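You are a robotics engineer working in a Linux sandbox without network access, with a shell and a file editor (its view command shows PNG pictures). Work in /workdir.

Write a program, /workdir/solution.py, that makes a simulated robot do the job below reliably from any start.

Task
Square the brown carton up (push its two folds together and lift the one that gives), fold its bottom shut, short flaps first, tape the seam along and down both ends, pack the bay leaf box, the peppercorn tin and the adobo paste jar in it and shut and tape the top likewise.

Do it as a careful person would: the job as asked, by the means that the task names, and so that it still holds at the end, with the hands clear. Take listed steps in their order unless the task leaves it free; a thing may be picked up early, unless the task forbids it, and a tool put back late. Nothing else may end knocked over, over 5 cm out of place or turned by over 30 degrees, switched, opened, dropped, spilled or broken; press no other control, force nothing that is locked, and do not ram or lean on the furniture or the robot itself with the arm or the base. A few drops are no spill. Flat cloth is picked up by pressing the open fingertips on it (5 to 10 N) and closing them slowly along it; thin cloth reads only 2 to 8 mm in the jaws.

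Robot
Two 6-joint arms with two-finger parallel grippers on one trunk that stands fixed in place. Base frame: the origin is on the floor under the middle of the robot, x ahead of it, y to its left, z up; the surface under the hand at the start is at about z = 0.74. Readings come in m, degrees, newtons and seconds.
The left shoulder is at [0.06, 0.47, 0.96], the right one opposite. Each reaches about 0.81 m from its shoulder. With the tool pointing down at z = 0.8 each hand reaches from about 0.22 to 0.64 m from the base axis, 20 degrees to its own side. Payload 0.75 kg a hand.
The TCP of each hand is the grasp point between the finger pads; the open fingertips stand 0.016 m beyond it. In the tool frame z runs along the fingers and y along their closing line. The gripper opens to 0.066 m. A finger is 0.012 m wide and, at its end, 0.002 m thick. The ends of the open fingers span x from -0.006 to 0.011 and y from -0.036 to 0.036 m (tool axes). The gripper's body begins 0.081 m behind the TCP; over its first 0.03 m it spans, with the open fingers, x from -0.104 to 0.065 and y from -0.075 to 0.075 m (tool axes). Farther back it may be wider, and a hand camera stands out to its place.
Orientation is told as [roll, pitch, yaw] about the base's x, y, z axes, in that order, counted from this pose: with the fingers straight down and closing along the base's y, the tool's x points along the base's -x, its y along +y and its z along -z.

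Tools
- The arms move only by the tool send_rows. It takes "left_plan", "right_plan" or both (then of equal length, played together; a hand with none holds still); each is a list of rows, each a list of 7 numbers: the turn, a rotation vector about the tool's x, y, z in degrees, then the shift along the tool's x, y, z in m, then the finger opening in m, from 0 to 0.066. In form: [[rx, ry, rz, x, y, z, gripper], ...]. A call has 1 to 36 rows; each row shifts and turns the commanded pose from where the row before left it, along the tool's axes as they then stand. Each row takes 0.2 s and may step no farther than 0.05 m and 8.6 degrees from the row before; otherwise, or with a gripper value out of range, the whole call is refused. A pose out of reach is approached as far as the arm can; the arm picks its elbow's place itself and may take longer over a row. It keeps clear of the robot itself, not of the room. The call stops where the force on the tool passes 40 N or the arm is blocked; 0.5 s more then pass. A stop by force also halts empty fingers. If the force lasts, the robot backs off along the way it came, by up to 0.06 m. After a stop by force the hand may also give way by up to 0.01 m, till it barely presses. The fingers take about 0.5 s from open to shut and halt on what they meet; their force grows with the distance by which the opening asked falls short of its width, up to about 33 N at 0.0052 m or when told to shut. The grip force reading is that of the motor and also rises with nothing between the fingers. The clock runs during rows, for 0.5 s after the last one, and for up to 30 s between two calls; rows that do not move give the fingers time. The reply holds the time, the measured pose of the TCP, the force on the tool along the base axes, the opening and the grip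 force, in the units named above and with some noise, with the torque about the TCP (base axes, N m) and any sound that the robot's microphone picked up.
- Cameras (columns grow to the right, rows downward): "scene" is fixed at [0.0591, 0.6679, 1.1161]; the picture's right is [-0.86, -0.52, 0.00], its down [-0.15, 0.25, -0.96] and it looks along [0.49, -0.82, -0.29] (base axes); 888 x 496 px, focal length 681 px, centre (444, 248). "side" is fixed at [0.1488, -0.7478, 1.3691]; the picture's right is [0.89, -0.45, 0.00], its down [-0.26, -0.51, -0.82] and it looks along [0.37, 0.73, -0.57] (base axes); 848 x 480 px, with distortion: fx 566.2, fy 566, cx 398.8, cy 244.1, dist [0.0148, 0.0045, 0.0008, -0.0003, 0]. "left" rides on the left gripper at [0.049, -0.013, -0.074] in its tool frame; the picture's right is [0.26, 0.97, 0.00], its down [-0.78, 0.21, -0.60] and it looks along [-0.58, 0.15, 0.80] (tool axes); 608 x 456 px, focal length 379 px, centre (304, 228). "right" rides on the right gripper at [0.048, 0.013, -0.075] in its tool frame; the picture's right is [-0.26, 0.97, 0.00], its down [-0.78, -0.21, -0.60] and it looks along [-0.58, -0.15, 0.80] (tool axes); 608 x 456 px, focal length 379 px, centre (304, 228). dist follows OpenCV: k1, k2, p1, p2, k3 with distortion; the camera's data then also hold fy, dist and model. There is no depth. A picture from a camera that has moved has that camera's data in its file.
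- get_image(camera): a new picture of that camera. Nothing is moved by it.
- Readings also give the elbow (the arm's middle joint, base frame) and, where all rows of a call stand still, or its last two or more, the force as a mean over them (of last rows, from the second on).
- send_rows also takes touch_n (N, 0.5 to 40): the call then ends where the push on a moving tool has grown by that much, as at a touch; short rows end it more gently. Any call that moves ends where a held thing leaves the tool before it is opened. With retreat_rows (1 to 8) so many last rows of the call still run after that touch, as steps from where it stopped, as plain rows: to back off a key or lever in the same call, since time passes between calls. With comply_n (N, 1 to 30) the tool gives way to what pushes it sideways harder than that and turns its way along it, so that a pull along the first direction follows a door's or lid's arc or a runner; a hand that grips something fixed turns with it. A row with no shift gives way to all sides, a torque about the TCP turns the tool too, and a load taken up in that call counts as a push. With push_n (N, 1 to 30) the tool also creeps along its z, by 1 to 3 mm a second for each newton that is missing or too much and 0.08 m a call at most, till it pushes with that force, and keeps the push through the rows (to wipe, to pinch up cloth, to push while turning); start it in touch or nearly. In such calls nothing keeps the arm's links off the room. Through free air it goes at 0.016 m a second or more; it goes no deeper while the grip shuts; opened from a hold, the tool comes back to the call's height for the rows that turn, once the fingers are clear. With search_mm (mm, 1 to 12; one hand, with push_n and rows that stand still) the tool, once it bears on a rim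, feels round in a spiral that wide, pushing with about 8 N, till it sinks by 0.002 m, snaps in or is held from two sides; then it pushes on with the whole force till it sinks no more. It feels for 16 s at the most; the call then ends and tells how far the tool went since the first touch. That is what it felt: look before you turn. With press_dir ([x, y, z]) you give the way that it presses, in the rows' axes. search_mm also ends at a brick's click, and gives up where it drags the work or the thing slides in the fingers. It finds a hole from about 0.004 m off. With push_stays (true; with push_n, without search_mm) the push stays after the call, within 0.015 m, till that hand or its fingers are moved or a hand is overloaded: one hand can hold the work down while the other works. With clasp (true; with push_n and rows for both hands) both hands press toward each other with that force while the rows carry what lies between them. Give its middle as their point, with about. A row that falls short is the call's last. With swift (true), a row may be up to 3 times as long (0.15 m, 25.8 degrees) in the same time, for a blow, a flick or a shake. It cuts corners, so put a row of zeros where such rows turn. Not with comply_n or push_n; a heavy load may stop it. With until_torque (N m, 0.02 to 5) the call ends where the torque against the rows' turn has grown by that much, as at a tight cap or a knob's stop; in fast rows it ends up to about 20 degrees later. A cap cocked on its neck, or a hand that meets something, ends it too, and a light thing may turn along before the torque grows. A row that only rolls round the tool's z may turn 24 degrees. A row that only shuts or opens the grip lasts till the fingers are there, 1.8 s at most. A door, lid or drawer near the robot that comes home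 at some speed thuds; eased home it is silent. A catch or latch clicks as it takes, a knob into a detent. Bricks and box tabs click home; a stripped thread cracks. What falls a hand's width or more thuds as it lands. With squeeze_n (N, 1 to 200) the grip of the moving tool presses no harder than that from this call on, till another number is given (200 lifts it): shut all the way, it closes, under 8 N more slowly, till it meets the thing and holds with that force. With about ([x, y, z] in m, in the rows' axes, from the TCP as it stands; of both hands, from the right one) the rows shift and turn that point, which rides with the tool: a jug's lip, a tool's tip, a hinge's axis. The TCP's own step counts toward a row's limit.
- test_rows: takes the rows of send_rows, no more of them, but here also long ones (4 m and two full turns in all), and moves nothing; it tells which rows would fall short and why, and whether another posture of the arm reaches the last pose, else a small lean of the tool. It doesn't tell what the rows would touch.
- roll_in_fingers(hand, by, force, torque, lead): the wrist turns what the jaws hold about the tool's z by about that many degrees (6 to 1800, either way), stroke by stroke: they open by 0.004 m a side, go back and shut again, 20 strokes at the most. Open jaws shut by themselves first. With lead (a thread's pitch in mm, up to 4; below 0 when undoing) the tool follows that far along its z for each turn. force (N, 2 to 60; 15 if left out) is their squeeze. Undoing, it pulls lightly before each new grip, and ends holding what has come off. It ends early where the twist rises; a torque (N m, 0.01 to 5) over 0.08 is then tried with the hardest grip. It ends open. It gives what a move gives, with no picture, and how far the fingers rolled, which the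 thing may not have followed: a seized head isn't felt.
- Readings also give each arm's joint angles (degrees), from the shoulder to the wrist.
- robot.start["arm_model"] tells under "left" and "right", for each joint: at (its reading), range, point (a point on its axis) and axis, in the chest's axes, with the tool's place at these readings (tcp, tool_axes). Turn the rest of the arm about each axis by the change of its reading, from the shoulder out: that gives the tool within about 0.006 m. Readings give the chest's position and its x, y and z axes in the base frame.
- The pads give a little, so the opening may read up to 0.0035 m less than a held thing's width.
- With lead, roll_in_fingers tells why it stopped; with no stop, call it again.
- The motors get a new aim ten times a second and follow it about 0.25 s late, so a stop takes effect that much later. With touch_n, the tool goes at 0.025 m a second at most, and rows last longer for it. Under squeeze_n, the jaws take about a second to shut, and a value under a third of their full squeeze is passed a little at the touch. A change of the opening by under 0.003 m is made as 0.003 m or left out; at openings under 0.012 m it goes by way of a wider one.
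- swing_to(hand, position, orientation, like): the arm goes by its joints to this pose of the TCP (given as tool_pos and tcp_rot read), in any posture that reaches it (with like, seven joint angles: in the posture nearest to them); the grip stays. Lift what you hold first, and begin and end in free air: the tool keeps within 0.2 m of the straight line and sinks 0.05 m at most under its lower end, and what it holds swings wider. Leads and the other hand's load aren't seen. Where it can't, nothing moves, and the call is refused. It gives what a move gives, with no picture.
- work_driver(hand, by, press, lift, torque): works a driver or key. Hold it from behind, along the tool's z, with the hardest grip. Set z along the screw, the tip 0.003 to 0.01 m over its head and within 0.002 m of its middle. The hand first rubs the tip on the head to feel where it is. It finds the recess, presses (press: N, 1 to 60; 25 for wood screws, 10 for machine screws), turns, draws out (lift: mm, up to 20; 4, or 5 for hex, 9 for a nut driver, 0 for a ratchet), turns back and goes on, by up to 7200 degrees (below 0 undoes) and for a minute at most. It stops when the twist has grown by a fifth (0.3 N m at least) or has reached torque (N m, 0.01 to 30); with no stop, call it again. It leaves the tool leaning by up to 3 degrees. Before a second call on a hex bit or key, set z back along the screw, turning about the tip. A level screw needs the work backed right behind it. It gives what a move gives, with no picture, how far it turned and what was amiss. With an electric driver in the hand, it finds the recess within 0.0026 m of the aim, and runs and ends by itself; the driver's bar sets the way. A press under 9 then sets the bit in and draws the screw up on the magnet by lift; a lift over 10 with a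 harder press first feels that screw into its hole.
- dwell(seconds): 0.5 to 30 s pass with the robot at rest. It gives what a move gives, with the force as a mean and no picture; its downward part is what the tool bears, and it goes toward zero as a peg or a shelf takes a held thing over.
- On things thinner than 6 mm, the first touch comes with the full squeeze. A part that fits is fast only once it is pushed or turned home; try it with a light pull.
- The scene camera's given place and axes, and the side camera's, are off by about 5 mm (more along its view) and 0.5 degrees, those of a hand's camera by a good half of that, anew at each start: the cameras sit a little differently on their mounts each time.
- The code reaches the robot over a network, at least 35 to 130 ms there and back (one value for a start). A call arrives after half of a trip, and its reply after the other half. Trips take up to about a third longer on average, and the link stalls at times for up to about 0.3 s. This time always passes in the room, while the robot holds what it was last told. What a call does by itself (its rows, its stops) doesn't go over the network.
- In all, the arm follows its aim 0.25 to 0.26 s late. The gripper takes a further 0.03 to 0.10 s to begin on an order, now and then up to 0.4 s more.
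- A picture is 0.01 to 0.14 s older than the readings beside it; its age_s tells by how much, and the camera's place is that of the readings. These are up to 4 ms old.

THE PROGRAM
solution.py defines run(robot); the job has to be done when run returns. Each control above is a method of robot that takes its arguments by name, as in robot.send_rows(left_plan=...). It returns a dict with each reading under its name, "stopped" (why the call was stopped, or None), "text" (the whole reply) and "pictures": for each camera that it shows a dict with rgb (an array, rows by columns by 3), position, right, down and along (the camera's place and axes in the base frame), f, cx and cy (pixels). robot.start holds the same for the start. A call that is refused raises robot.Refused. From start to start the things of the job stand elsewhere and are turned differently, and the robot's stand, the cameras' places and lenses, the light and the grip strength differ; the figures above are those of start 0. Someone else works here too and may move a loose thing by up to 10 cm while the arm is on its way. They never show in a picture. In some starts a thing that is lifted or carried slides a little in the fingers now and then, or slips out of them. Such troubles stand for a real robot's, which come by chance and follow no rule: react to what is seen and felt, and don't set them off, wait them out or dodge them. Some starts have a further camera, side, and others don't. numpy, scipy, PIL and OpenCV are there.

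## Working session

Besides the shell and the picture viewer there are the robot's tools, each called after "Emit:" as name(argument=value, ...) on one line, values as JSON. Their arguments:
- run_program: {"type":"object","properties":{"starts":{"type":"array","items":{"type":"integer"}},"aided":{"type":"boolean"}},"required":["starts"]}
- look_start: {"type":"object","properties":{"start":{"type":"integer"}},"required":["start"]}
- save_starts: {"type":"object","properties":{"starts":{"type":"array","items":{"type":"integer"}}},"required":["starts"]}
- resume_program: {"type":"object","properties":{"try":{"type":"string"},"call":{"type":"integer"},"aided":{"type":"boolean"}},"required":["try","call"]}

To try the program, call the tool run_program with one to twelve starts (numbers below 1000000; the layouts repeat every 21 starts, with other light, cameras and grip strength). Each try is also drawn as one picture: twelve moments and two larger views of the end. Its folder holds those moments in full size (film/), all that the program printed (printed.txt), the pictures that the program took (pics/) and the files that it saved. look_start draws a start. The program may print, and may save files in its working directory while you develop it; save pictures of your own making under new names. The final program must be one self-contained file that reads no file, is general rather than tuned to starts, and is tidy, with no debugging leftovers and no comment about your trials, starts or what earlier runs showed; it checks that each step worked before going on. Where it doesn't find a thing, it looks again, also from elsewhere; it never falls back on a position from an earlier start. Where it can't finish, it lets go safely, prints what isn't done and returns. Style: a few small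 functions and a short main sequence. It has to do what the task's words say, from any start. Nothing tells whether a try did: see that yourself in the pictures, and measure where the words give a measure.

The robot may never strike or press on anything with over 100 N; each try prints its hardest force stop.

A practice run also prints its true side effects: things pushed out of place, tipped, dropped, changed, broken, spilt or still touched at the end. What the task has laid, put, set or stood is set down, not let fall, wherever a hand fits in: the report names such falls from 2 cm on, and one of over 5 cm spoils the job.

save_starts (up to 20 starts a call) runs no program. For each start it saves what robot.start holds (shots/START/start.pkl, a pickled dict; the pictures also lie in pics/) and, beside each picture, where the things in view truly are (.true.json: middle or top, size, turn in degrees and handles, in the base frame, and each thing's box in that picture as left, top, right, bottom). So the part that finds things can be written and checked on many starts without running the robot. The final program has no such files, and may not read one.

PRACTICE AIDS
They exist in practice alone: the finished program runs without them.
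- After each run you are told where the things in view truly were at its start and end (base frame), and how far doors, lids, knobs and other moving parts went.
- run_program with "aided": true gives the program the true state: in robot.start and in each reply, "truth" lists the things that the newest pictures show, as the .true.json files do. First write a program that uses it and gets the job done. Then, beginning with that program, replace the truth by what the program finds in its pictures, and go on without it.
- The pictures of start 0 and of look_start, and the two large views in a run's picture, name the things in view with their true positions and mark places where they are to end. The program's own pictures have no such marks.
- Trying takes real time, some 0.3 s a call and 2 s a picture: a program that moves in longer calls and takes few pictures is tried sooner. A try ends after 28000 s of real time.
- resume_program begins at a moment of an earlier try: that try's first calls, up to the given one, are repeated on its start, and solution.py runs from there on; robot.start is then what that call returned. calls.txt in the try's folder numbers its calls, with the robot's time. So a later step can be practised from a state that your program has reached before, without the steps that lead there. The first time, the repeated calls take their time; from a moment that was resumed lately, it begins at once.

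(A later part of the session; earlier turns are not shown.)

```bash
cd /workdir && cat src/c_see.py src/d_survey.py
```

```text
# ---------------------------------------------------------------- pictures

def mount(side):
    """Place and axes (right, down, along) of a hand camera in the tool's frame."""
    s = 1 if side == 'left' else -1
    return V(0.0484, -0.0126 * s, -0.0741), frame(V(-0.5775, 0.153 * s, 0.802), V(0.2565 * s, 0.9665, 0))


def camera_pose(side, q, errors):
    p, R = forward(side, q + errors[:6])
    place, axes = mount(side)
    return p + R @ (place + errors[6:9]), R @ spin(errors[9:]) @ axes


def looking(side, eye, spot, roll):
    """The tool's pose that puts its camera at eye, with spot in the free part of the picture."""
    place, axes = mount(side)
    along = unit(spot - eye)
    camera = frame(along, np.cross(turn(Z, roll) @ X, along)) @ rx(math.radians(-8))
    R = camera @ axes.T
    return eye - R @ place, R


def finger_corners(opening):
    """Corners of the two fingers' hulls in the tool's frame."""
    half = opening / 2
    section = [(x, half + y, z) for z, xs, ys in ((0.016, (-0.002, 0.007), (0, 0.002)),
                                                  (-0.036, (-0.022, 0.033), (0.003, 0.024)),
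                                                  (-0.06, (-0.022, 0.033), (0.005, 0.026)))
               for x in xs for y in ys]
    return [np.array(section) * V(1, s, 1) for s in (1, -1)]


def sample(image, pixels, outside=0):
    return map_coordinates(image, [pixels[..., 1], pixels[..., 0]], order=1, cval=outside)


class View:
    """A picture from a hand camera."""

    def __init__(self, arm, picture):
        self.arm = arm
        self.focal, self.centre = picture['f'], V(picture['cx'], picture['cy']) - 0.5
        place, axes = mount(arm.side)
        R = np.column_stack([picture['right'], picture['down'], picture['along']]) @ axes.T
        self.q = refine(arm.side, arm.reading, picture['position'] - R @ place, R)
        self.rgb = cv2.GaussianBlur(picture['rgb'].astype(np.float32), (0, 0), 0.7)
        self.hidden = np.ones(self.rgb.shape[:2], np.float32)
        self.hidden[3:-3, 3:-3] = 0
        for corners in finger_corners(arm.opening):
            hull = cv2.convexHull(self.pixels(corners, (place, axes)).astype(np.int32))
            cv2.fillConvexPoly(self.hidden, hull, 1)
            cv2.polylines(self.hidden, [hull], True, 1, 34)

    @property
    def pose(self):
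        return camera_pose(self.arm.side, self.q, self.arm.errors)

    def pixels(self, points, pose=None):
        place, axes = pose or self.pose
        seen = (points - place) @ axes
        return seen[..., :2] / np.maximum(seen[..., 2:], 0.005) * self.focal + self.centre

    def tint(self, blur=1.0):
        """Log ratios of red to green and of green to blue: colour whatever the brightness."""
        return -np.diff(np.log(cv2.GaussianBlur(self.rgb, (0, 0), blur) + 2), axis=2)

    def commonest(self, low, high):
        """The commonest tint within a range."""
        tints = self.tint(1.5)[(self.hidden == 0) & (self.rgb.mean(2) > 45)]
        bins = [np.arange(a, b, 0.01) for a, b in zip(low, high)]
        counts = cv2.GaussianBlur(np.histogram2d(*tints.T, bins)[0], (0, 0), 1.5, borderType=cv2.BORDER_CONSTANT)
        return V(*low) + 0.01 * (V(*np.unravel_index(counts.argmax(), counts.shape)) + 0.5)

    def likeness(self, tint, spread):
        """From 0 to 1: how near each pixel comes to a tint."""
        return np.exp(-(((self.tint() - tint) / spread) ** 2).sum(2) / 2).astype(np.float32) * (self.rgb.max(2) > 22)

    def from_above(self, image, height, middle, size, cell):
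        """image laid out on a level plane (rows along x, columns along y), zero where it is hidden."""
        steps = np.arange(-size, size + cell / 2, cell)
        grid = np.stack(np.broadcast_arrays(middle[0] + steps[:, None], middle[1] + steps, height), -1)
        return sample(image * (1 - self.hidden), self.pixels(grid)).astype(np.float32), grid


def best_match(plan, grid, shape, yaws):
    """Score, place and yaw at which shape (a function of two coordinates) best matches a plan view."""
    cell = grid[1, 0, 0] - grid[0, 0, 0]
    steps = np.arange(-round(0.26 / cell), round(0.26 / cell) + 1) * cell
    best = (-np.inf, None, None)
    for yaw in yaws:
        c, s = cosd(yaw), sind(yaw)
        kernel = shape(c * steps[:, None] + s * steps, c * steps - s * steps[:, None]).astype(np.float32)
        scores = cv2.filter2D(plan, -1, kernel, borderType=cv2.BORDER_CONSTANT) / np.abs(kernel).sum()
        at = np.unravel_index(scores.argmax(), scores.shape)
        if scores[at] > best[0]:
            best = (scores[at], grid[at], yaw)
    return best


def find_edges(view, image, pixels, normals, reach, least):
    """Along each normal, the pixel where image drops most, and whether the drop is clear."""
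    steps = np.arange(-reach, reach + 0.01, 0.25 if reach < 5 else 0.5)
    line = pixels[:, None] + normals[:, None] * steps[:, None]
    drop = sample(image, line - normals[:, None]) - sample(image, line + normals[:, None])
    drop[sample(view.hidden, line, 1) > 0] = 0
    at = drop.argmax(1)
    return line[np.arange(len(line)), at], (drop.max(1) > least) & (at > 0) & (at < len(steps) - 1)


# ---------------------------------------------------------------- the flat carton, and calibration on it

LONG, WIDE, HIGH, FLAP, BOARD = 0.22, 0.15, 0.101, 0.076, 0.0035
CARD_SPREAD = V(0.05, 0.07)


def flat_outline():
    """Points on the flat carton's upper edges, and the outward direction at each.

    The frame stands on the table under the middle of the front wall, x toward the right fold.
    """
    edges = [((-0.11, 0.046), (-0.11, -0.046)), ((0.26, -0.046), (0.26, 0.046))]
    for left, right, end in ((-0.107, 0.037, 0.123), (0.043, 0.257, 0.127)):
        corners = [(right, 0.052), (right, end), (left, end), (left, 0.052)]
        for a, b in zip(corners, corners[1:]):
            edges += [(a, b), ((b[0], -b[1]), (a[0], -a[1]))]
    points, outward = [], []
    for a, b in np.array(edges):
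        n = int(np.linalg.norm(b - a) / 0.006)
        for t in (np.arange(n) + 0.5) / n:
            x, y = a + (b - a) * t
            points.append((x, y, min(0.0125, 0.0081 + 0.035 * (x + 0.11))))
            outward.append(unit(np.cross(np.r_[b - a, 0], Z)))
    return np.array(points), np.array(outward)


def spot_flat(view):
    """Rough place and yaw of the flat carton in a picture, or None."""
    card = view.likeness(view.commonest((0.17, 0.3), (0.5, 0.62)), CARD_SPREAD)
    plan, grid = view.from_above(2 * card - 1, TABLE + 0.01, V(0.45, -0.15), 0.5, 0.005)
    inside = lambda u, v, rim: (np.abs(u) < 0.185 + rim) & (np.abs(v) < 0.125 + rim)
    score, middle, yaw = best_match(plan, grid, lambda u, v: 2 * inside(u, v, 0) - 1 * inside(u, v, 0.03),
                                    np.arange(-180, 0, 3))
    return (V(*middle[:2], TABLE) - 0.075 * turn(Z, yaw) @ X, yaw) if score > 0.25 else None


def locate_camera(view):
    """The camera's pose in the flat carton's frame and the covariance of that, or None."""
    rough = spot_flat(view)
    if rough is None:
        return None
    B, (place, axes) = turn(Z, rough[1]), view.pose
    pose = lambda x: (B.T @ (place - rough[0]) + x[:3], spin(x[3:]) @ B.T @ axes)
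    points, outward = flat_outline()
    slot = (np.abs(points[:, 0] - 0.04) < 0.004) & (np.abs(outward[:, 0]) > 0.5)
    warmth, x = view.rgb[..., 0] - view.rgb[..., 2], np.zeros(6)
    for reach in (28, 15, 8, 4, 2.5, 2.5):
        pixels = view.pixels(points, pose(x))
        along = view.pixels(points + 0.001 * np.cross(Z, outward), pose(x)) - pixels
        normals = along[:, ::-1] * V(-1, 1) / np.linalg.norm(along, axis=1)[:, None]
        found, clear = find_edges(view, warmth, pixels, normals, reach, 8)
        clear &= ~slot | (reach < 10)
        miss = lambda x: ((view.pixels(points[clear], pose(x)) - found[clear]) * normals[clear]).sum(1)
        fit = least_squares(lambda x: np.r_[miss(x), x[:3] / 0.02, x[3:] / 0.06], x,
                            loss='cauchy', f_scale=max(0.5, reach / 6))
        x = fit.x
    return (*pose(x), np.linalg.inv(fit.jac.T @ fit.jac)) if (np.abs(miss(x)) < 0.8).sum() > 70 else None


ERROR_SIZES = np.r_[np.radians([1.5, 0.5, 0.5, 3, 2, 3]), [0.003] * 3, np.radians([0.3] * 3)]


def adjust(sightings, origin, yaw):
    """Errors of both arms and the carton's pose that explain all sightings, and each one's misfit."""
    weights = [np.linalg.cholesky(np.linalg.inv(0.5 * spread + np.diag([4e-4] * 3 + [1.2e-3] * 3) ** 2)).T
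               for _, (_, _, spread) in sightings]

    def unpack(x):
        errors = {'left': x[:12] * ERROR_SIZES, 'right': x[12:24] * ERROR_SIZES}
        return errors, origin + V(x[24], x[25], 0) * 0.05, yaw + 10 * x[26]

    def misfits(x):
        errors, place, heading = unpack(x)
        B = rz(math.radians(heading))
        for (view, (eye, axes, _)), weight in zip(sightings, weights):
            p, R = camera_pose(view.arm.side, view.q, errors[view.arm.side])
            yield weight @ np.r_[B.T @ (p - place) - eye, rotvec(B.T @ R @ axes.T)]

    x = least_squares(lambda x: np.concatenate([*misfits(x), x]), np.zeros(27), loss='soft_l1', f_scale=2).x
    return *unpack(x), np.array([np.linalg.norm(m) for m in misfits(x)])


PARKED = {'left': V(0.33, 0.42, 1.08), 'right': V(0.33, -0.56, 1.08)}
CALIBRATION_VIEWS = {
    'right': [((0.40, -0.06, 1.05), 160), ((0.24, -0.19, 1.07), 40), ((0.26, -0.03, 1.05), -70),
              ((0.30, -0.54, 1.03), -40), ((0.34, -0.52, 1.02), -140)],
    'left': [((0.22, 0.06, 1.08), 50), ((0.45, 0.07, 1.02), 60), ((0.27, 0.02, 1.04), -70),
             ((0.36, -0.07, 1.05), 180), ((0.48, 0.22, 1.03), -100)]}


def send(rig, arm, pose):
    rig.travel(*[pose if other is arm else None for other in rig.arms])


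def park(rig, arm):
    send(rig, arm, (PARKED[arm.side], DOWN, OPEN))


def view_from(rig, arm, eye, spot, roll=0):
    send(rig, arm, (*looking(arm.side, V(*eye), spot, roll), OPEN))
    return rig.look(arm)


def calibrate(rig):
    """Finds the flat carton, and from several views of it the errors of both arms."""
    park(rig, rig.left)
    for spot in (V(0.42, -0.24, TABLE), V(0.42, -0.05, TABLE), V(0.42, -0.42, TABLE)):
        rough = spot_flat(view_from(rig, rig.right, (0.3, spot[1], 1.17), spot, 90))
        if rough:
            break
    else:
        raise Trouble('the flat carton was not found')
    middle = rough[0] + 0.07 * turn(Z, rough[1]) @ X
    sightings = []
    for arm in (rig.right, rig.left):
        for eye, roll in CALIBRATION_VIEWS[arm.side]:
            view = view_from(rig, arm, eye, middle, roll)
            sightings.append((view, locate_camera(view)))
        park(rig, arm)
    errors, origin, yaw, misfits = adjust([s for s in sightings if s[1]], *rough)
    for arm in (rig.left, rig.right):
        arm.errors = errors[arm.side]
    return origin, yaw, misfits
```

```bash
cd /workdir && cat src/e_carton.py src/f_flaps.py src/g_tape.py
```

```text
# ---------------------------------------------------------------- moving and squaring the carton

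END, SIDE_WALL = 0.1135, 0.0785                  # from the carton's middle to the outside of its walls
MIDDLE = {'lying': 0.0785, 'inverted': 0.126, 'upright': 0.054}    # height of its middle over the table
RIM = 0.051                                      # from its middle to the creases of the flaps


def slide(rig, start, end, u, height, force):
    """Presses both fingertips on the carton and slides it over the table from one site to another."""
    arm = rig.right
    way = np.linalg.norm(end.place - start.place) + 0.1 * math.radians(abs(end.yaw - start.yaw))
    sites = [start.toward(end, t) for t in np.linspace(0, 1, 4 + int(way / 0.008))]
    points = np.array([site.at(u, 0, height) for site in sites])
    drags = np.gradient(points, axis=0)
    drags *= 0.22 * force / (np.linalg.norm(drags, axis=1, keepdims=True) + 1e-4)
    path = [with_tip(point, pointing(site.yaw + 180, 0), OPEN, drag - Z * force)
            for point, site, drag in zip(points, sites, drags)]
    rig.travel(None, raised(path[0], 0.07))
    rig.move(right=arm.line(raised(path[0], 0.015)))
    rig.settle(arm)
    rig.move(right=arm.line(raised(path[0], 0), (*path[0][:3], -Z * force), step=0.005))
    show('pressed')
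    rig.move(right=path)
    show('slid')
    rig.move(right=arm.line((None, None, None, -Z * force), raised(path[-1], 0), raised(path[-1], 0.06), step=0.015))


def at_left_fold(flat, gap=0, height=-0.001, tilt=25, push=NONE):
    axes = frame(flat.u * sind(tilt) - Z * cosd(tilt), -flat.u)
    return with_tip(flat.at(-0.12 - gap, 0, height), axes, 0, push, V(0.007, 0, 0.016))


def at_right_fold(flat, angle, push=NONE, gap=0, lift=0):
    """The outer finger on the right fold, when the walls have risen by an angle."""
    tilt, depth = np.interp(angle, (30, 75), (25, 16)), np.interp(angle, (12, 45), (-0.0035, 0.004))
    fold = flat.at(0.112 + WIDE * cosd(angle) + gap, 0, 0.005 + WIDE * sind(angle) + lift)
    axes = frame(-flat.u * sind(tilt) - Z * cosd(tilt), -flat.v)
    return with_tip(fold, axes, OPEN, push, V(0.0025, -OPEN / 2, 0.016 - depth))


def squeezing(flat, angle):
    """Both hands pushing the two folds together along the line between them."""
    force = np.interp(angle, (10, 20, 45, 90), (18, 12, 6, 4))
    push = force * unit(flat.axes @ V(LONG + WIDE * cosd(angle), 0, WIDE * sind(angle)))
    return (at_left_fold(flat, tilt=np.interp(angle, (30, 75), (25, 38)), push=flat.u * (push @ flat.u) - Z),
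            at_right_fold(flat, angle, -push, lift=np.interp(angle, (15, 60), (0, -0.003))))


def square(rig, flat):
    """Opens the flat carton, and bends it past square so that it springs back to square."""
    left, right = rig.left, rig.right
    rig.travel(at_left_fold(flat, 0.01, 0.09), at_right_fold(flat, 0, gap=0.012, lift=0.09))
    rig.go(at_left_fold(flat, 0.008, 0.012), at_right_fold(flat, 0, gap=0.012, lift=0.02), 0.02)
    rig.settle(left, right)
    rig.go(at_left_fold(flat, 0.008, push=-Z), at_right_fold(flat, 0, gap=0.012), 0.005)
    flat = flat.moved(u=-0.008)
    rig.go(None, at_right_fold(flat, 0), 0.005)
    rig.go(*squeezing(flat, 0))
    show('in')
    for angles in (np.arange(2, 31, 2), np.arange(33, 85, 3)):
        rig.move(*zip(*[squeezing(flat, angle) for angle in angles]))
        show('arc')
    pressing = lambda angle: at_right_fold(flat, angle, lift=-0.004, push=(
        -Z * np.interp(angle, (85, 95, 105, 120), (10, 7, 4, 2.5)) - flat.u * np.interp(angle, (85, 105), (2, 0))))
    rig.go(None, pressing(84))
    show('press')
    rig.move(left=left.line(at_left_fold(flat, 0.02, 0.008, 38), at_left_fold(flat, 0.07, 0.07, 38),
                            at_left_fold(flat, 0.15, 0.16, 38)))
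    rig.move(right=[pressing(angle) for angle in range(87, 139, 3)])
    rig.wait(6)
    show('over')
    rig.move(right=[at_right_fold(flat, angle, lift=0.002) for angle in range(135, 89, -3)])
    rig.move(right=right.line(at_right_fold(flat, 90, gap=0.004, lift=0.01),
                              at_right_fold(flat, 90, gap=0.02, lift=0.07), step=0.012))
    show('free')
    return flat


def clasping(site, height, angle, offset, roll, gap=0, force=0):
    """Both hands on the end walls of a carton that is turned by an angle about its length."""
    axes = site.axes @ turn(X, angle)
    middle = site.at(0, 0, height) + axes @ offset
    left = frame(site.u * cosd(12) - Z * sind(12), -site.v)
    right = axes @ turn(X, roll) @ frame(-X * cosd(10) - Z * sind(10), -Z)
    return (with_tip(middle - site.u * (END + gap), left, 0, site.u * force, V(0.002, 0, 0.0165)),
            with_tip(middle + site.u * (END + gap), right, 0.054, -site.u * force, V(0.004, 0, 0.0165)))


TUMBLES = {     # turn about the length, where it is clasped, roll of the right hand, and how it lies then
    'lying': (-90, V(0, -0.02, 0.03), -24, 'inverted'),
    'inverted': (90, V(0, 0.03, 0.018), -114, 'lying'),
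    'again': (90, V(0, 0.03, 0.03), -114, 'upright')}


def tumble(rig, start, end, lie, how):
    """Clasps the carton by its end walls, lifts it, gives it a quarter turn and sets it down."""
    angle, offset, roll, after = TUMBLES[how]
    before = lambda gap, force=0: clasping(start, MIDDLE[lie], 0, offset, roll, gap, force)
    done = lambda gap, force=0: clasping(end, MIDDLE[after], angle, offset, roll, gap, force)
    rig.travel(*[raised(pose, 0.1) for pose in before(0.06)], (EASY_WRIST, V(0, 0, 1.5, 1.5, 1.5, 0)))
    rig.go(*before(0.02))
    rig.settle(*rig.arms)
    show('beside')
    rig.go(*before(0), 0.007)
    rig.go(*before(0, 10))
    show('clasp')
    path = [(start, height, 0) for height in np.linspace(MIDDLE[lie], 0.17, 10)[1:]]
    path += [(start.toward(end, t), 0.17, angle * t) for t in np.linspace(0, 1, 19)[1:]]
    rig.move(*zip(*[clasping(*stage, offset, roll, 0, 10) for stage in path]))
    show('turned')
    rig.go(*done(0, 10), 0.007)
    show('down')
    rig.go(*done(0))
    rig.go(*done(0.025), 0.007)
    rig.go(*[raised(pose, 0.1) for pose in done(0.06)])
    show('free')
    return after


def steer(rig, start, end):
    """Holds the carton between two fingertips on opposite walls and moves it over the table, by a quarter turn at most."""
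    wall = 90 * round((95 - (start.yaw + end.yaw) / 2) / 90)
    reach = SIDE_WALL if wall % 180 else END

    def holds(site, gap=0, force=0):
        line, veer = turn(Z, site.yaw + wall) @ X, 0.3 * (site.yaw + wall - 95)
        return [with_tip(site.place + line * side * (reach + gap), axes, 0, -line * side * force)
                for side, axes in ((1, pointing(veer - 70, 83)), (-1, pointing(veer + 100, 62)))]

    rig.travel(*[raised(pose, 0.06) for pose in holds(start, 0.025)])
    rig.go(*holds(start, 0.015), 0.02)
    rig.settle(*rig.arms)
    rig.go(*holds(start), 0.006)
    rig.go(*holds(start, 0, 8))
    show('clasp')
    count = 2 + int(max(abs(end.yaw - start.yaw) / 3.5, np.linalg.norm(end.place - start.place) / 0.007))
    rig.move(*zip(*[holds(start.toward(end, t), 0, 8) for t in np.linspace(0, 1, count)]))
    show('turned')
    rig.go(*holds(end))
    rig.go(*holds(end, 0.02), 0.007)
    rig.go(*[raised(pose, 0.08) for pose in holds(end, 0.035)])


# ---------------------------------------------------------------- folding the flaps

def on_flap(rim, inward, angle, radius, along=0):
    """A point on the outer face of the flap that folds toward inward, and the way a push folds it."""
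    is_short = abs(inward @ rim.u) > 0.5
    hinge = rim.at(0, along, -0.0037) - inward * 0.111 if is_short else rim.at(along, 0) - inward * 0.076
    normal = inward * cosd(angle) - Z * sind(angle)
    return hinge + (inward * sind(angle) + Z * cosd(angle)) * radius - normal * 0.002, normal


def crease_force(angle):
    """The push near its edge that a new long flap takes; a short one takes two thirds of it."""
    return np.interp(angle, (0, 15, 25, 36, 52), (0, 8, 8, 6.5, 5))


def pad_on(point, inward, across, push=NONE, lean=0, gap=0.03):
    """Fingers down, with the end of the outer pad on a flap."""
    axes = frame(-inward * sind(lean) - Z * cosd(lean), across)
    return with_tip(point + (inward * cosd(lean) - Z * sind(lean)) * gap / 2, axes, gap, push)


def left_on_short(rim, angle, share=1):
    point, normal = on_flap(rim, rim.u, angle, np.interp(angle, (20, 80), (0.058, 0.05)))
    return with_tip(point, pointing(rim.yaw, 66), 0, normal * 0.62 * crease_force(angle) * share)


def right_on_short(rim, inward, angle, share=1):
    point, normal = on_flap(rim, inward, angle, np.interp(angle, (30, 90), (0.062, 0.05)), 0.01)
    return pad_on(point, inward, -rim.v, normal * 0.62 * crease_force(angle) * share)


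def fold_short_flaps(rig, rim):
    """Folds both at once, so that the light carton stays put, then bends each past level."""
    left, right = rig.left, rig.right
    both = lambda angle, share=1: (left_on_short(rim, angle, share), right_on_short(rim, -rim.u, angle, share))
    rig.travel(*[raised(pose, 0.06) for pose in both(-18)])
    rig.go(*both(-18))
    rig.settle(left, right)
    show('ready')
    for angles in (np.arange(-12, 31, 3), np.arange(33, 81, 3)):
        rig.move(*zip(*[both(angle) for angle in angles]))
        show('short')
    rig.move(left=[left_on_short(rim, angle, 0) for angle in range(72, 0, -8)])
    rig.go(raised(left_on_short(rim.moved(u=-0.1), 0), 0.05), None)
    show('left off')
    for inward, first in ((-rim.u, 81), (rim.u, 24)):
        if first < 80:
            start = right_on_short(rim, inward, first, 0)
            rig.move(right=right.line(raised(start, 0.04), start, step=0.02))
        rig.move(right=[right_on_short(rim, inward, angle, np.interp(angle, (40, 80), (0, 1.2)))
                        for angle in range(first, 116, 4)])
        rig.wait(6)
        show('deep')
        rig.move(right=[right_on_short(rim, inward, angle, 0) for angle in range(105, 40, -8)])
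        rig.go(None, raised(right_on_short(rim, inward, 45, 0), 0.06))
        show('back')


def wedging(rim, depth, grip, force=0):
    axes = frame(-Z * cosd(7) - rim.v * sind(7), -rim.v)
    return with_tip(rim.at(0, 0.028, -depth), axes, grip, -Z * force)


def left_on_near(rim, angle, share=1):
    point, normal = on_flap(rim, rim.v, angle, 0.063, -0.008)
    axes = pointing(-42, np.interp(angle, (0, 40, 70), (68, 62, 58)))
    return with_tip(point, axes, 0, normal * 1.1 * crease_force(angle) * share)


def fold_near_flap(rig, rim):
    """The right hand's fingers, wedged between the short flaps, hold them down till the near flap traps them."""
    left, right = rig.left, rig.right
    rig.travel(raised(left_on_near(rim, -30), 0.1), wedging(rim, -0.12, 0.048))
    rig.move(left=left.line(left_on_near(rim, -20)),
             right=right.line(wedging(rim, -0.035, 0.048), wedging(rim, -0.012, 0.048)))
    rig.settle(left, right)
    grip = OPEN
    rig.go(None, wedging(rim, -0.012, grip))
    show('open')
    for depth in np.arange(-0.008, 0.029, 0.004):
        if right.opening < grip - 0.007:
            grip = right.opening + 0.004
        rig.go(None, wedging(rim, depth, grip, np.interp(depth, (-0.008, -0.004, 0.004, 0.012, 0.028), (4, 8, 11, 10, 5))))
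        show('wedge')
    wedged = right.pose
    rig.follow([(left_on_near(rim, angle), wedged) for angle in (0, 5, 10, 15, 20, 26, 33, 40, 48, 56, 64, 72)],
               (V(1, 1, 1), V(1, 1, 0)))
    rig.wait(2)
    rig.move([left_on_near(rim, angle, 0) for angle in range(65, -11, -6)], [wedged])
    rig.move(right=right.line(wedging(rim, 0.022, 0.03), wedging(rim, -0.11, 0.03), step=0.012))
    show('out')


def bracing(rim, gap=0, force=0):
    return with_tip(rim.at(-0.012, -0.0775 - gap, -0.012), pointing(-42, 68), 0, rim.v * force)


def right_on_far(rim, angle, gap=0.03):
    point, normal = on_flap(rim, -rim.v, angle, np.interp(angle, (50, 90), (0.064, 0.052)), -0.005)
    push = normal * 0.9 * crease_force(angle) - Z * np.interp(angle, (0, 15, 45, 80, 90), (0, 4, 1, 1, 3.5))
    return pad_on(point, -rim.v, -rim.u, push, np.interp(angle, (50, 80), (0, -12)), gap)


def holding(rim, angle=90, down=8):
    """The left hand's near finger on the near flap; when that is level, its far finger is on the far flap."""
    point, normal = on_flap(rim, rim.v, angle, np.interp(angle, (40, 90), (0.062, 0.047)), -0.085)
    axes = pointing(rim.yaw + 20, 48)
    push = normal * np.interp(angle, (30, 90), (0, 6)) - Z * down
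    return with_tip(point, axes, OPEN, push, V(0.007, -OPEN / 2, 0.016))


def fold_long_flaps(rig, rim):
    """Folds the far flap against the bracing left hand, which then shuts the near one and holds both."""
    left, right = rig.left, rig.right
    above = raised(right_on_far(rim, -10), 0.04)
    rig.move(left=left.line(bracing(rim, 0.02)), right=right.line(above, right_on_far(rim, -10)))
    rig.settle(left, right)
    rig.follow([(bracing(rim, 0, 0.9 * crease_force(angle) * cosd(angle)), right_on_far(rim, angle))
                for angle in (0, 5, 10, 15, 22, 30, 40, 50, 60, 70, 80)])
    rig.go(bracing(rim), right_on_far(rim, 90), 0.007)
    rig.go(None, right_on_far(rim, 90, 0), 0.005)
    away = bracing(rim, 0.03)
    rig.move(left=left.line(away, (away[0] + V(0, 0.12, 0.12),)))
    ready = holding(rim, 25, 0)
    rig.travel((ready[0] + V(0, 0.06, 0.08), ready[1], OPEN), None)
    rig.move(left=left.line(raised(ready, 0.03), ready))
    rig.settle(left)
    show('left ready')
    rig.move(left=[holding(rim, angle, 0) for angle in range(27, 91, 3)])
    rig.go(holding(rim), None)
    show('held')
    rig.move(right=right.line(raised(right.pose, 0), raised(right.pose, 0.1), step=0.012))
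    show('out')


# ---------------------------------------------------------------- taping

ROLLER, HANDLE = V(0.141, -0.0505, 0), V(-0.048, -0.017, 0)      # in the gun's frame
GUN_LOAD = (0.48, V(-0.055, 0.015, 0.04))


def pivoting(gun, angle, grip=0):
    """The hand on the handle when the gun is raised by an angle about its nose, which rests on the table."""
    return gun.at(*HANDLE) + gun.axes @ V(1 - cosd(angle), 0, sind(angle)) * 0.19, gun.axes @ DOWN, grip, NONE


def take_gun(rig, gun):
    """Grips the handle from above and lets the gun swing in the fingers till it bears on the hand."""
    arm, grasp = rig.right, pivoting(gun, 0, 0.05)
    rig.travel(None, raised(grasp, 0.12))
    rig.go(None, raised(grasp, 0.04))
    rig.settle(arm)
    rig.go(None, grasp, 0.012)
    rig.settle(arm)
    rig.move(right=[pivoting(gun, 0)] * 3)
    show('shut', 1)
    arm.load = (0.25, NONE)
    rig.move(right=[pivoting(gun, angle) for angle in range(4, 41, 4)])
    arm.load = GUN_LOAD
    rig.go(None, raised(arm.pose, 0.1), 0.015)


def lay_gun_down(rig, gun):
    arm = rig.right
    arm.lever = NONE
    rig.travel(None, raised(pivoting(gun, 44), 0.1))
    rig.go(None, raised(pivoting(gun, 44), 0.02), 0.02)
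    rig.settle(arm)
    rig.go(None, pivoting(gun, 44), 0.007)
    arm.load = (0.25, NONE)
    rig.move(right=[pivoting(gun, angle) for angle in range(41, -1, -3)])
    arm.load = (0, NONE)
    rig.go(None, pivoting(gun, 0))
    show('laid', 1)
    rig.move(right=[pivoting(gun, 0, 0.05)] * 3)
    rig.go(None, raised(arm.pose, 0.14), 0.02)


def rolling(rim, held, u, z, push=NONE):
    """The hand's pose for the gun, nose down, with its roller over the seam's line."""
    origin, axes = held
    tool = frame(-rim.v, -Z * cosd(2) + rim.u * sind(2)) @ axes.T
    return with_tip(rim.at(u, 0, z), tool, 0, push, origin + axes @ ROLLER)


def tape_half(rig, rim, held):
    """Rolls tape up the right end wall and along the seam to past its middle."""
    arm = rig.right
    arm.lever = held[0] + held[1] @ ROLLER
    at = lambda *where: rolling(rim, held, *where)
    roller = lambda: (arm.at[0] + arm.at[1] @ arm.lever - rim.place) @ rim.axes
    rig.travel(None, at(0.2, 0.04))
    show('nose down', 1)
    rig.go(None, at(0.145, -0.034), 0.02)
    rig.settle(arm)
    rig.go(None, at(0.131, -0.034), 0.005)
    for u in (0.122, 0.117, 0.112):
        rig.go(None, at(u, -0.034, -9 * rim.u), 0.005)
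        if 'rip' in rig.heard:
            break
    show(f'wall {u:.3f} {roller()}', 1)
    rig.go(None, at(u, -0.008, Z - 9 * rim.u), 0.004)
    show('up', 1)
    rig.go(None, at(0.138, -0.008), 0.006)
    rig.move(right=arm.line(at(0.136, 0.033), at(0.093, 0.033), step=0.02))
    rig.settle(arm)
    rig.move(right=arm.line(at(0.093, 0.021), at(0.093, 0.02, -6 * Z), step=0.005))
    show(f'top {roller()}', 1)
    rig.go(None, at(-0.02, 0.02, -rim.u - 6 * Z), 0.006)
    show('rolled', 1)
    rig.move(right=arm.line(at(-0.02, 0.036), at(0.02, 0.07), at(0.2, 0.07), step=0.015))
    show('off', 1)


def take_hold(rig, rim):
    arm = rig.left
    rig.travel(raised(holding(rim), 0.08), None)
    rig.go(raised(holding(rim), 0.015), None)
    rig.settle(arm)
    rig.go(holding(rim), None, 0.005)


def let_go(rig, rim):
    rig.move(left=rig.left.line(raised(holding(rim), 0), raised(holding(rim.moved(u=-0.06)), 0.08), step=0.015))
```

```bash
cd /workdir && cat dev/harness.py dev/f0.py dev/e20.py mk.sh lg last tools/lib.py tools/dry.py tools/dryf.sh tools/plotlay.py tools/montage.py; ls shots | tr '\n' ' '
```

```text
import os, pickle, time, traceback
np.set_printoptions(precision=4, suppress=True, linewidth=170)
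START = int(os.getcwd().split('start')[-1].split('_')[0])
DRY = False
LOG = open('log.txt', 'w')
def say(*a):
    print(*a, file=LOG, flush=True)
class Spy:
    def __init__(s, robot, first=0):
        s.robot = robot; s.start = robot.start; s.Refused = robot.Refused; s.n = first; s.log = []; s.truth = {}; s.rig = None; s.rep = robot.start; s.note('start', {}, robot.start)
    def note(s, name, kw, rep):
        for t in rep.get('truth', []): s.truth[t['name'].replace('brown carton ', '')] = dict(t, call=s.n)
        if 'left_tool_pos' in rep: s.rep = rep
        arms = {a.side: pickle.loads(pickle.dumps(a.__dict__)) for a in (s.rig.left, s.rig.right)} if s.rig else None
        s.log.append(dict(call=s.n, name=name, kw={k: v for k, v in kw.items() if 'plan' not in k}, arms=arms,
                          rep={k: ({c: {a: b for a, b in p.items() if a != 'rgb'} for c, p in v.items()} if k == 'pictures' else v) for k, v in rep.items()}))
        if name not in ('start', 'get_image'):
            for line in rep['text'].split('\n'):
                if line.strip() and not line.startswith(('t:', 'left_', 'right_', 'chest', 'left joints', 'right joints', 'truth', 'stops so far')): say('    call', s.n, line[:230])
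    def __getattr__(s, name):
        def call(**kw):
            rep = getattr(s.robot, name)(**kw); s.n += 1; s.note(name, kw, rep); return rep
        return call
def pics(*cams):
    for c in cams:
        if c != 'side' or 'side' in SIDE: SPY.get_image(camera=c)
    say('    pics', SPY.n, cams)
def show(tag='', gun=False):
    T = SPY.truth; g = lambda n: T.get(n, {}).get('now'); c = T.get('brown carton', {}); r = SPY.rig
    f = lambda v: '/'.join('-' if x is None else f'{x:.0f}' for x in v)
    out = [f"[{SPY.n}] {tag} t={SPY.rep['t']:.0f}"] + [f"{a.side[0]}:e{f((a.at[0] - a.goal[0]) * 1000)} F{f(a.force)} o{a.opening * 1000:.0f}" + (f' J{f(np.degrees(a.reading - a.target))}' if np.abs(a.reading - a.target).max() > 0.1 else '') for a in (r.left, r.right)]
    out += ['w', g('left wall'), 'b', f([g(n + ' bottom flap') for n in ('left', 'right', 'front', 'back')]), 't', f([g(n + ' top flap') for n in ('left', 'right', 'front', 'back')]), f(V(*c.get('centre', (0, 0, 0))) * 1000), f([c.get('yaw'), c.get('tilt')])]
    if gun and 'red tape gun' in T:
        t = T['red tape gun']; p, R = r.right.at
        a, b = R.T @ (V(*t['centre']) - p), R.T @ (V(*t['handles'][0]) - p) if 'handles' in t else V(0, 0, 0)
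        out += ['| gun', t['centre'], t['yaw'], t['tilt'], 'in hand', f(a * 1000), f(b * 1000), 'old' if t['call'] != SPY.n else '', 'M', SPY.rep['right_moment']]
    say(*out)
def checkpoint(name, **state):
    r = SPY.rig
    r.move(left=[r.left.pose]) if SPY.log[-1]['name'] == 'get_image' else None
    pickle.dump(dict(call=SPY.n, arms={a.side: a.__dict__ for a in (r.left, r.right)}, truth=SPY.truth, side=SIDE, state=state), open(f'ck_{name}.pkl', 'wb'))
    say('CHECKPOINT', name, SPY.n)
def run(robot):
    global SPY, SIDE
    ck = pickle.load(open(f'/workdir/runs/{RESUME[0]}/ck_{RESUME[1]}.pkl', 'rb')) if RESUME else None
    SPY = Spy(robot, ck['call'] if ck else 0); rig = SPY.rig = Rig(SPY); SIDE = ck['side'] if ck else list(robot.start['pictures'])
    if ck:
        SPY.truth = {**ck['truth'], **SPY.truth}
        for a in (rig.left, rig.right):
            a.__dict__.update(ck['arms'][a.side])
            if RESUME[0] < '021': a.trim[:] = 0
    try: main(rig, rig.left, rig.right, **(ck['state'] if ck else {}))
    except Exception: say(*[l for l in traceback.format_exc().split('\n') if 'File' in l or 'Error' in l or 'Trouble' in l][-5:])
    finally: pickle.dump(SPY.log, open('log.pkl', 'wb'))
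RESUME = None
def carton():
    T = SPY.truth; c = T['brown carton']; B = turn(Z, c['yaw']); return V(*c['centre'][:2], TABLE), B
def box_truth():
    """Centre of the box from its walls."""
    T = SPY.truth; new = [n for n in ('brown carton', 'back wall', 'left wall', 'right wall') if T[n]['call'] == SPY.n]
    c = lambda n: V(*T[n]['centre']); say('   ', new, *[c(n) for n in ('brown carton', 'back wall', 'left wall', 'right wall')])
    return (c('left wall') + c('right wall')) / 2, unit(c('right wall') - c('left wall'))
def live(h, dry=(0.415, -0.157, -107)):
    if DRY: return V(*dry[:2], TABLE + h), turn(Z, dry[2])
    g = lambda n: V(*SPY.truth[n]['centre']); c = (g('left wall') + g('right wall')) / 2
    return V(*c[:2], TABLE + h), frame(Z, g('right wall') - g('left wall'))
def shifted(p): return turn(Z, 0.8) @ (V(*p) - V(0.423, -0.038, 0)) + V(0.423, -0.0335, 0)
def truth_site(site):
    if DRY: return site
    g = lambda n: shifted(SPY.truth[n]['centre']); c = (g('left wall') + g('right wall')) / 2; d = g('right wall') - g('left wall')
    if d @ site.u < 0: d = -d
    return Site(V(*c[:2], TABLE), site.yaw + math.degrees(math.atan2(d @ site.v, d @ site.u)))
EYES = {'left': V(-0.14, 0.26, 0.34), 'right': V(-0.09, -0.32, 0.34)}
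def eye_pose(arm, site, height):
    d = EYES[arm.side]; return looking(arm.side, site.place + d, site.at(0, 0, height), math.degrees(math.atan2(-d[1], -d[0])))
def see_box(rig, site, height, arms=None):
    arms = arms or rig.arms
    rig.travel(*[(*eye_pose(a, site, height), OPEN) if a in arms else None for a in rig.arms])
    for a in arms: rig.look(a)
    new = truth_site(site); show('seen'); say('      box', new.place[:2], '%.1f' % new.yaw, 'off', (site.axes.T @ (new.place - site.place) * 1000).round()[:2], '%.1f' % (new.yaw - site.yaw)); return new
def see_gun(rig, gun):
    view_from(rig, rig.right, gun.place + V(-0.06, 0, 0.3), gun.place, 0)
    if DRY: return gun
    t = SPY.truth['red tape gun']; say('      gun', t['centre'], t['yaw'], t['tilt']); return Site(shifted(t['centre']), t['yaw'] + 0.8)
def see_held(rig, lean=41):
    R = rig.right; R_ = rig.look(R)
    if True: G = frame(X * sind(lean) - Z * cosd(lean), -X).T; return -G @ HANDLE, G
    t = SPY.truth['red tape gun']; p, A = R.at; a, b = A.T @ (V(*t['centre']) - p), A.T @ (V(*t['handles'][0]) - p)
    d = unit(a - b); z = unit(np.cross(d, Y)); G = frame(z, d) @ turn(Z, -math.degrees(math.atan2(18, 93.5)))
    say('    gun in hand', a, 'lean %.1f skew %.1f' % (math.degrees(math.atan2(G[2, 0], -G[0, 0])), math.degrees(math.asin(G[1, 0]))), 'roller', a + G @ ROLLER, t['call'] == SPY.n)
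    return a, G
class State: pass
def stages(rig, todo, state):
    S = State(); S.__dict__.update({k: Site(*v[1:]) if isinstance(v, tuple) and isinstance(v[0], str) else v for k, v in state.items()})
    names = [n for n, _ in todo]; first = names.index(RESUME[1]) + 1 if RESUME and RESUME[1] in names else 0
    for name, f in todo[first:]:
        f(S); checkpoint(name, **{k: ('site', v.place, v.yaw) if isinstance(v, Site) else v for k, v in S.__dict__.items()})
        if name == STOP and not DRY: break
STOP = None
RESUME = ('057_start10', 'b_down'); STOP = 'upright'
WORK = Site(V(0.41, -0.18, TABLE), -98)
def main(rig, L, R, **state):
    def st_slide(S):
        flat = Site(S.o, S.yaw); goal = Site(V(0.40, -0.11, TABLE), -95)
        t = SPY.truth.get('red tape gun'); S.gun = Site(t['centre'], t['yaw']) if t else Site(V(0.456, -0.5, 0.769), -9)
        slide(rig, flat, goal, 0.075, 0.009, 12)
        view_from(rig, R, (0.3, -0.22, 1.08), goal.at(0.07, 0), 90)
        S.flat = goal if DRY else Site(V(*SPY.truth['brown carton']['centre'][:2], TABLE), SPY.truth['brown carton']['yaw']); say(S.flat.place, S.flat.yaw)
    def st_square(S): S.box = see_box(rig, square(rig, S.flat), 0.08)
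    def st_turn(S): tumble(rig, S.box, WORK, 'lying', 'lying'); S.box = see_box(rig, WORK, 0.126)
    def face(p, h):
        rim = lambda S: S.box.moved(z=h)
        def short(S): fold_short_flaps(rig, rim(S)); S.box = see_box(rig, S.box, h - 0.05)
        def near(S): fold_near_flap(rig, rim(S)); S.box = truth_site(S.box)
        def held(S): fold_long_flaps(rig, rim(S)); S.box = see_box(rig, S.box, h - 0.05, [R])
        def gun(S): S.gun = see_gun(rig, S.gun); take_gun(rig, S.gun); S.held = see_held(rig)
        def tape(S): tape_half(rig, rim(S), S.held); let_go(rig, rim(S))
        def down(S): lay_gun_down(rig, S.gun); S.box = see_box(rig, S.box, h - 0.05)
        def spin_(S):
            for yaw in (-130, -220, WORK.yaw - 180):
                goal = Site(WORK.place, yaw); steer(rig, S.box.moved(z=h - 0.025), goal.moved(z=h - 0.025)); S.box = see_box(rig, goal, h - 0.05)
            S.box = S.box.moved(yaw=180)
        def hold(S): take_hold(rig, rim(S))
        return [(p + n, f) for n, f in (('short', short), ('near', near), ('held', held), ('gun', gun), ('tape', tape), ('down', down), ('spin', spin_), ('hold', hold), ('gun2', gun), ('tape2', tape), ('down2', down))]
    def st_turn2(S): tumble(rig, S.box, WORK, 'inverted', 'inverted'); S.box = see_box(rig, WORK, 0.08)
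    def st_turn3(S): tumble(rig, S.box, WORK, 'lying', 'again'); S.box = see_box(rig, WORK, 0.08)
    stages(rig, [('slid', st_slide), ('sq', st_square), ('inv', st_turn), *face('b_', 0.177), ('side', st_turn2), ('upright', st_turn3), *face('t_', 0.105)], state)
#!/bin/sh
cd /workdir; cat src/[a-x]_*.py dev/harness.py dev/f0.py dev/$1.py > solution.py; python3 -c "import ast;ast.parse(open('solution.py').read())"
#!/bin/sh
cd /workdir; d=$(ls -d runs/*${1:-start}* | tail -1); echo $d; sed -e 's/ o0//g' $d/log.txt | cut -c1-${2:-190}
#!/bin/sh
# last N cols width : montage of the last N pictures of the newest run
cd /workdir; python3 tools/montage.py view/a.png ${2:-2} ${3:-600} $(ls $(ls -d runs/*${4:-start}* | tail -1)/pics/*.png | tail -$1)
import sys, pickle, json, glob, time
sys.path.insert(0,'/workdir/tools')
for _f in sorted(glob.glob('/workdir/src/[a-x]_*.py')): exec(compile(open(_f).read(),_f,'exec'))
np.set_printoptions(precision=4, suppress=True, linewidth=170)
from montage import montage
def layout(s):
    T={}
    for f in glob.glob(f'/workdir/shots/{s}/pics/*.true.json'):
        for t in json.load(open(f))['things']: T[t['name'].replace('brown carton ','')]=t
    i=T['inside']; B=turn(Z,i['yaw']); c=V(*i['top'][:2],TABLE)+B@V(0,0.0447,0)
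    return T,c,i['yaw']
def rectify(view,o,ea,eb,ra,rb,res,grid=0.01,gamma=0.7):
    a=np.arange(ra[0],ra[1],res); b=np.arange(rb[1],rb[0],-res); A,B=np.meshgrid(a,b)
    u=view.pixels(o+A[...,None]*ea+B[...,None]*eb).astype(np.float32)
    im=cv2.remap(view.rgb,u[...,0],u[...,1],cv2.INTER_CUBIC); im=(255*(np.clip(im,0,255)/255.)**gamma).astype(np.uint8)
    if grid:
        ov=im.copy()
        for k in range(int(np.ceil(ra[0]/grid)),int(ra[1]/grid)+1):
            x=int(round((k*grid-ra[0])/res)); cv2.line(ov,(x,0),(x,len(b)),(0,255,255) if k%5==0 else (0,90,255),1)
        for k in range(int(np.ceil(rb[0]/grid)),int(rb[1]/grid)+1):
            y=int(round((rb[1]-k*grid)/res)); cv2.line(ov,(0,y),(len(a),y),(0,255,255) if k%5==0 else (0,90,255),1)
        im=cv2.addWeighted(im,0.7,ov,0.3,0)
        for k in range(int(np.ceil(ra[0]/grid/5)),int(ra[1]/grid/5)+1): cv2.putText(im,str(int(round(k*5000*grid))),(int((k*5*grid-ra[0])/res),12),0,0.45,(255,255,0))
        for k in range(int(np.ceil(rb[0]/grid/5)),int(rb[1]/grid/5)+1): cv2.putText(im,str(int(round(k*5000*grid))),(0,int((rb[1]-k*5*grid)/res)),0,0.45,(255,255,0))
    return im
def loadpic(f):
    p=json.load(open(f.replace('.png','.json'))); p={k:np.array(v) if isinstance(v,list) else v for k,v in p.items()}; p['rgb']=cv2.imread(f)[...,::-1].copy(); return p
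class FakeArm:
    def __init__(s,side,pic,errors,opening=OPEN,near=None):
        s.side=side; s.errors=errors; s.opening=opening; place,axes=mount(side)
        R=np.column_stack([pic['right'],pic['down'],pic['along']])@axes.T; U,_,W=np.linalg.svd(R); R=U@W
        s.reading=near if near is not None else inverse(side,pic['position']-R@place,R)
def views_of(run, errors=None, upto=10**6):
    """Hand-camera views of a run: (call, View, truth so far)."""
    d=glob.glob(f'/workdir/runs/{run}')[0]; log=pickle.load(open(d+'/log.pkl','rb')); fs=[f for f in sorted(glob.glob(d+'/pics/*.png')) if '/000_' not in f]
    n=sum(e['name']=='get_image' for e in log); fs=fs[len(fs)-n:]; k=0; T={}; out=[]
    if errors is None and glob.glob(d+'/ck_*.pkl'): errors={s:a['errors'] for s,a in pickle.load(open(glob.glob(d+'/ck_*.pkl')[0],'rb'))['arms'].items()}
    for e in log:
        for t in e['rep'].get('truth',[]): T[t['name'].replace('brown carton ','')]=dict(t,call=e['call'])
        if e['name']=='get_image':
            side=e['kw']['camera']; f=fs[k]; k+=1
            if side not in('left','right') or e['call']>upto: continue
            assert side in f,(f,side)
            A=Arm.__new__(Arm); A.__dict__.update(e['arms'][side]); A.errors=errors[side] if errors else A.errors
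            v=View(A,loadpic(f)); v.file=f; out.append((e['call'],v,dict(T)))
    return out
# kinematic dry run of solution.py with a fake robot: catches errors and unreachable poses
import sys,os,pickle,json,glob,types
import numpy as np
start=int(sys.argv[1]); os.makedirs(f'/tmp/dry_start{start}',exist_ok=True); os.chdir(f'/tmp/dry_start{start}')
G={}; exec(compile(open('/workdir/solution.py').read(),'solution.py','exec'),G); globals().update({k:v for k,v in G.items() if k[0]!='_'})
T={}
for f in glob.glob(f'/workdir/shots/{start%21}/pics/*.true.json'):
    for t in json.load(open(f))['things']: T[t['name']]=t
try: T.update(json.load(open(f'/workdir/layouts/{start%21}.json')))
except Exception: pass
i=T['brown carton inside']; c=V(*i['top'][:2],TABLE)+turn(Z,i['yaw'])@V(0,0.0447,0)
T.setdefault('brown carton',dict(name='brown carton',centre=list(c),yaw=i['yaw']))
g=c+turn(Z,i['yaw'])@V(.26,0,0)-Y*.14; T.setdefault('red tape gun',dict(name='red tape gun',centre=[g[0],g[1],.769],yaw=0,tilt=0,handles=[[g[0]-.093,g[1]-.02,.769]]))
T['brown carton left wall']['now']=50
class Fake:
    Refused=Exception
    def __init__(s): s.start=pickle.load(open(f'/workdir/shots/{start%21}/start.pkl','rb')); s.start['truth']=[] if RESUME else list(T.values()); s.t=0
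    def rep(s):
        r=dict(s.start,stopped=None,text='',t=s.t,pictures={})
        for a in (G['SPY'].rig.left,G['SPY'].rig.right):
            p,R=forward(a.side,a.target); h=a.side
            r[h+'_tool_pos']=p; r[h+'_tcp_rot']=Rotation.from_matrix(R@DOWN).as_euler('xyz',degrees=True); r[h+'_joint angles']=np.insert(np.degrees(a.target*JOINT_SIGNS[h]),2,0); r[h+'_opening']=a.grip
        return r
    def send_rows(s,**kw): s.t+=0.5+0.2*len(kw.get('left_plan') or kw['right_plan']); return s.rep()
    def swing_to(s,**kw): return s.rep()
    def dwell(s,seconds): return s.rep()
    def get_image(s,camera): return dict(pictures={camera:s.start['pictures'][camera]},text='',stopped=None)
def cal(rig):
    park(rig, rig.left); view_from(rig, rig.right, (0.3, -.24, 1.17), V(.42,-.24,TABLE), 90)
    for arm in (rig.right, rig.left):
        for eye, roll in CALIBRATION_VIEWS[arm.side]: view_from(rig, arm, eye, c+0.07*turn(Z,i['yaw'])@X, roll)
        park(rig, arm)
    return c,i['yaw'],np.zeros(1)
G['calibrate']=cal
G['DRY']=True
if len(sys.argv)>2:
    old=Rig.move
    def move(rig,left=None,right=None,**o):
        for a,path in ((rig.left,left),(rig.right,right)):
            if not path: continue
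            q=a.target+a.errors[:6]; Q=[q]; W=[]
            for k in path:
                q1=inverse(a.side,k[0],k[1],q)
                if q1 is None: print('   unreachable',a.side,k[0],'span',np.linalg.norm(k[0]-k[1][:,2]*HAND-SHOULDER[a.side]).round(3)); break
                q=q1; Q.append(q); W.append(k[0]-k[1][:,2]*HAND)
            Q=np.degrees(Q); W=np.array(W).reshape(-1,3)
            if len(W): print(G['SPY'].n,sys._getframe(1).f_lineno,a.side[0],'span %.3f'%np.linalg.norm(W-SHOULDER[a.side],axis=1).max(),'wx %.2f wz %.2f'%(W[:,0].min(),W[:,2].min()),' '.join(f'{x:.0f}>{y:.0f}' for x,y in zip(Q[0,2:],Q[-1,2:])),'min|j5| %.0f'%np.abs(Q[:,4]).min(),'jump %.0f'%np.abs(np.diff(Q,axis=0)).max())
        return old(rig,left,right,**o)
    Rig.move=move
G['run'](Fake()); print(start,open('log.txt').read().strip().split('\n')[-1][:150], G['SPY'].rep['t'])
#!/bin/sh
# dry run; only the tight moves
cd /workdir; python3 tools/dry.py ${1:-10} v | cut -c1-130 | awk '{ if ($0 ~ / wx /) { split($0,a," "); if (a[5]>0.58 || a[7]<0.15 || a[15]<20 || a[17]>11) print } else print }' | head -${2:-40}
exec(open('/workdir/tools/lib.py').read())
def things(s):
    T,c,yaw=layout(s)
    for f in glob.glob('/workdir/runs/*/log.pkl'):
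        if int(f.split('start')[1].split('/')[0].split('_')[0])%21==s:
            try: L=pickle.load(open(f,'rb'))
            except Exception: continue
            if isinstance(L,list) and L and isinstance(L[0],dict) and 'rep' in L[0]:
                for e in L[:30]:
                    for t in e['rep'].get('truth',[]): T.setdefault(t['name'].replace('brown carton ',''),t)
    return T,c,yaw
if __name__=='__main__':
  ims=[]
  for s in range(21):
    T,c,yaw=things(s); im=np.full((215,400,3),255,np.uint8); k=300
    P=lambda p:(int(200-(p[1]+0.1)*k),int(215-(p[0]-0.1)*k))
    def box(c,yaw,a,b,col):
        B=turn(Z,yaw); cv2.polylines(im,[np.array([P(V(*c[:2],0)+B@V(i*a/2,j*b/2,0)) for i,j in((1,1),(1,-1),(-1,-1),(-1,1))])],True,col,1)
    for x in (.2,.3,.4,.5,.6,.7): cv2.line(im,P((x,1)),P((x,-1)),(225,225,225))
    for y in np.arange(-.7,.6,.1): cv2.line(im,P((0,y)),P((1,y)),(225,225,225) if abs(y)>.01 else (120,120,120))
    box(c+turn(Z,yaw)@V(.075,0,0),yaw,.37,.254,(0,90,160)); box(c,yaw,.22,.101,(0,90,160))
    for n,t in T.items():
        if 'centre' in t and 'size' in t and not n.endswith(('flap','wall','carton','inside')):
            box(t['centre'],t['yaw'],*t['size'][:2],(0,0,255) if 'gun' in n else (200,0,200) if 'tray' in n else (0,0,0))
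    for y in (.47,-.47): cv2.circle(im,P((.06,y)),int(.59*k),(0,180,0))
    cv2.putText(im,str(s),(3,15),0,.55,(0,0,0)); cv2.rectangle(im,(0,0),(399,214),(0,0,0)); ims.append(im)
    print(s,[n for n in T if not n.endswith(('flap','wall','carton','inside')) and n not in('bay leaf box','peppercorn tin','adobo paste jar','pink tray','leaflet','red tape gun')], [n for n in ('pink tray','leaflet','red tape gun') if n not in T])
  ims+= [ims[0]*0+255]*3
  cv2.imwrite('/workdir/view/a.png',np.vstack([np.hstack(ims[i:i+4]) for i in range(0,24,4)]))
import sys
from PIL import Image, ImageDraw
def montage(files, out, cols=3, w=600, labels=None):
    ims=[Image.open(f).convert('RGB') if isinstance(f,str) else Image.fromarray(f) for f in files]
    ims=[im.resize((w,int(im.height*w/im.width)),Image.LANCZOS) for im in ims]
    h=max(im.height for im in ims)
    rows=(len(ims)+cols-1)//cols
    M=Image.new('RGB',(w*cols,h*rows))
    for i,im in enumerate(ims):
        lab=labels[i] if labels else (files[i][-28:] if isinstance(files[i],str) else str(i))
        ImageDraw.Draw(im).text((3,3),lab,fill=(255,255,0))
        M.paste(im,((i%cols)*w,(i//cols)*h))
    M.save(out)
if __name__=='__main__':
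    montage(sys.argv[4:],sys.argv[1],int(sys.argv[2]),int(sys.argv[3]))
0 1 10 11 12 13 14 15 16 17 18 19 2 20 21 27 3 4 48 5 6 7 8 9 
```

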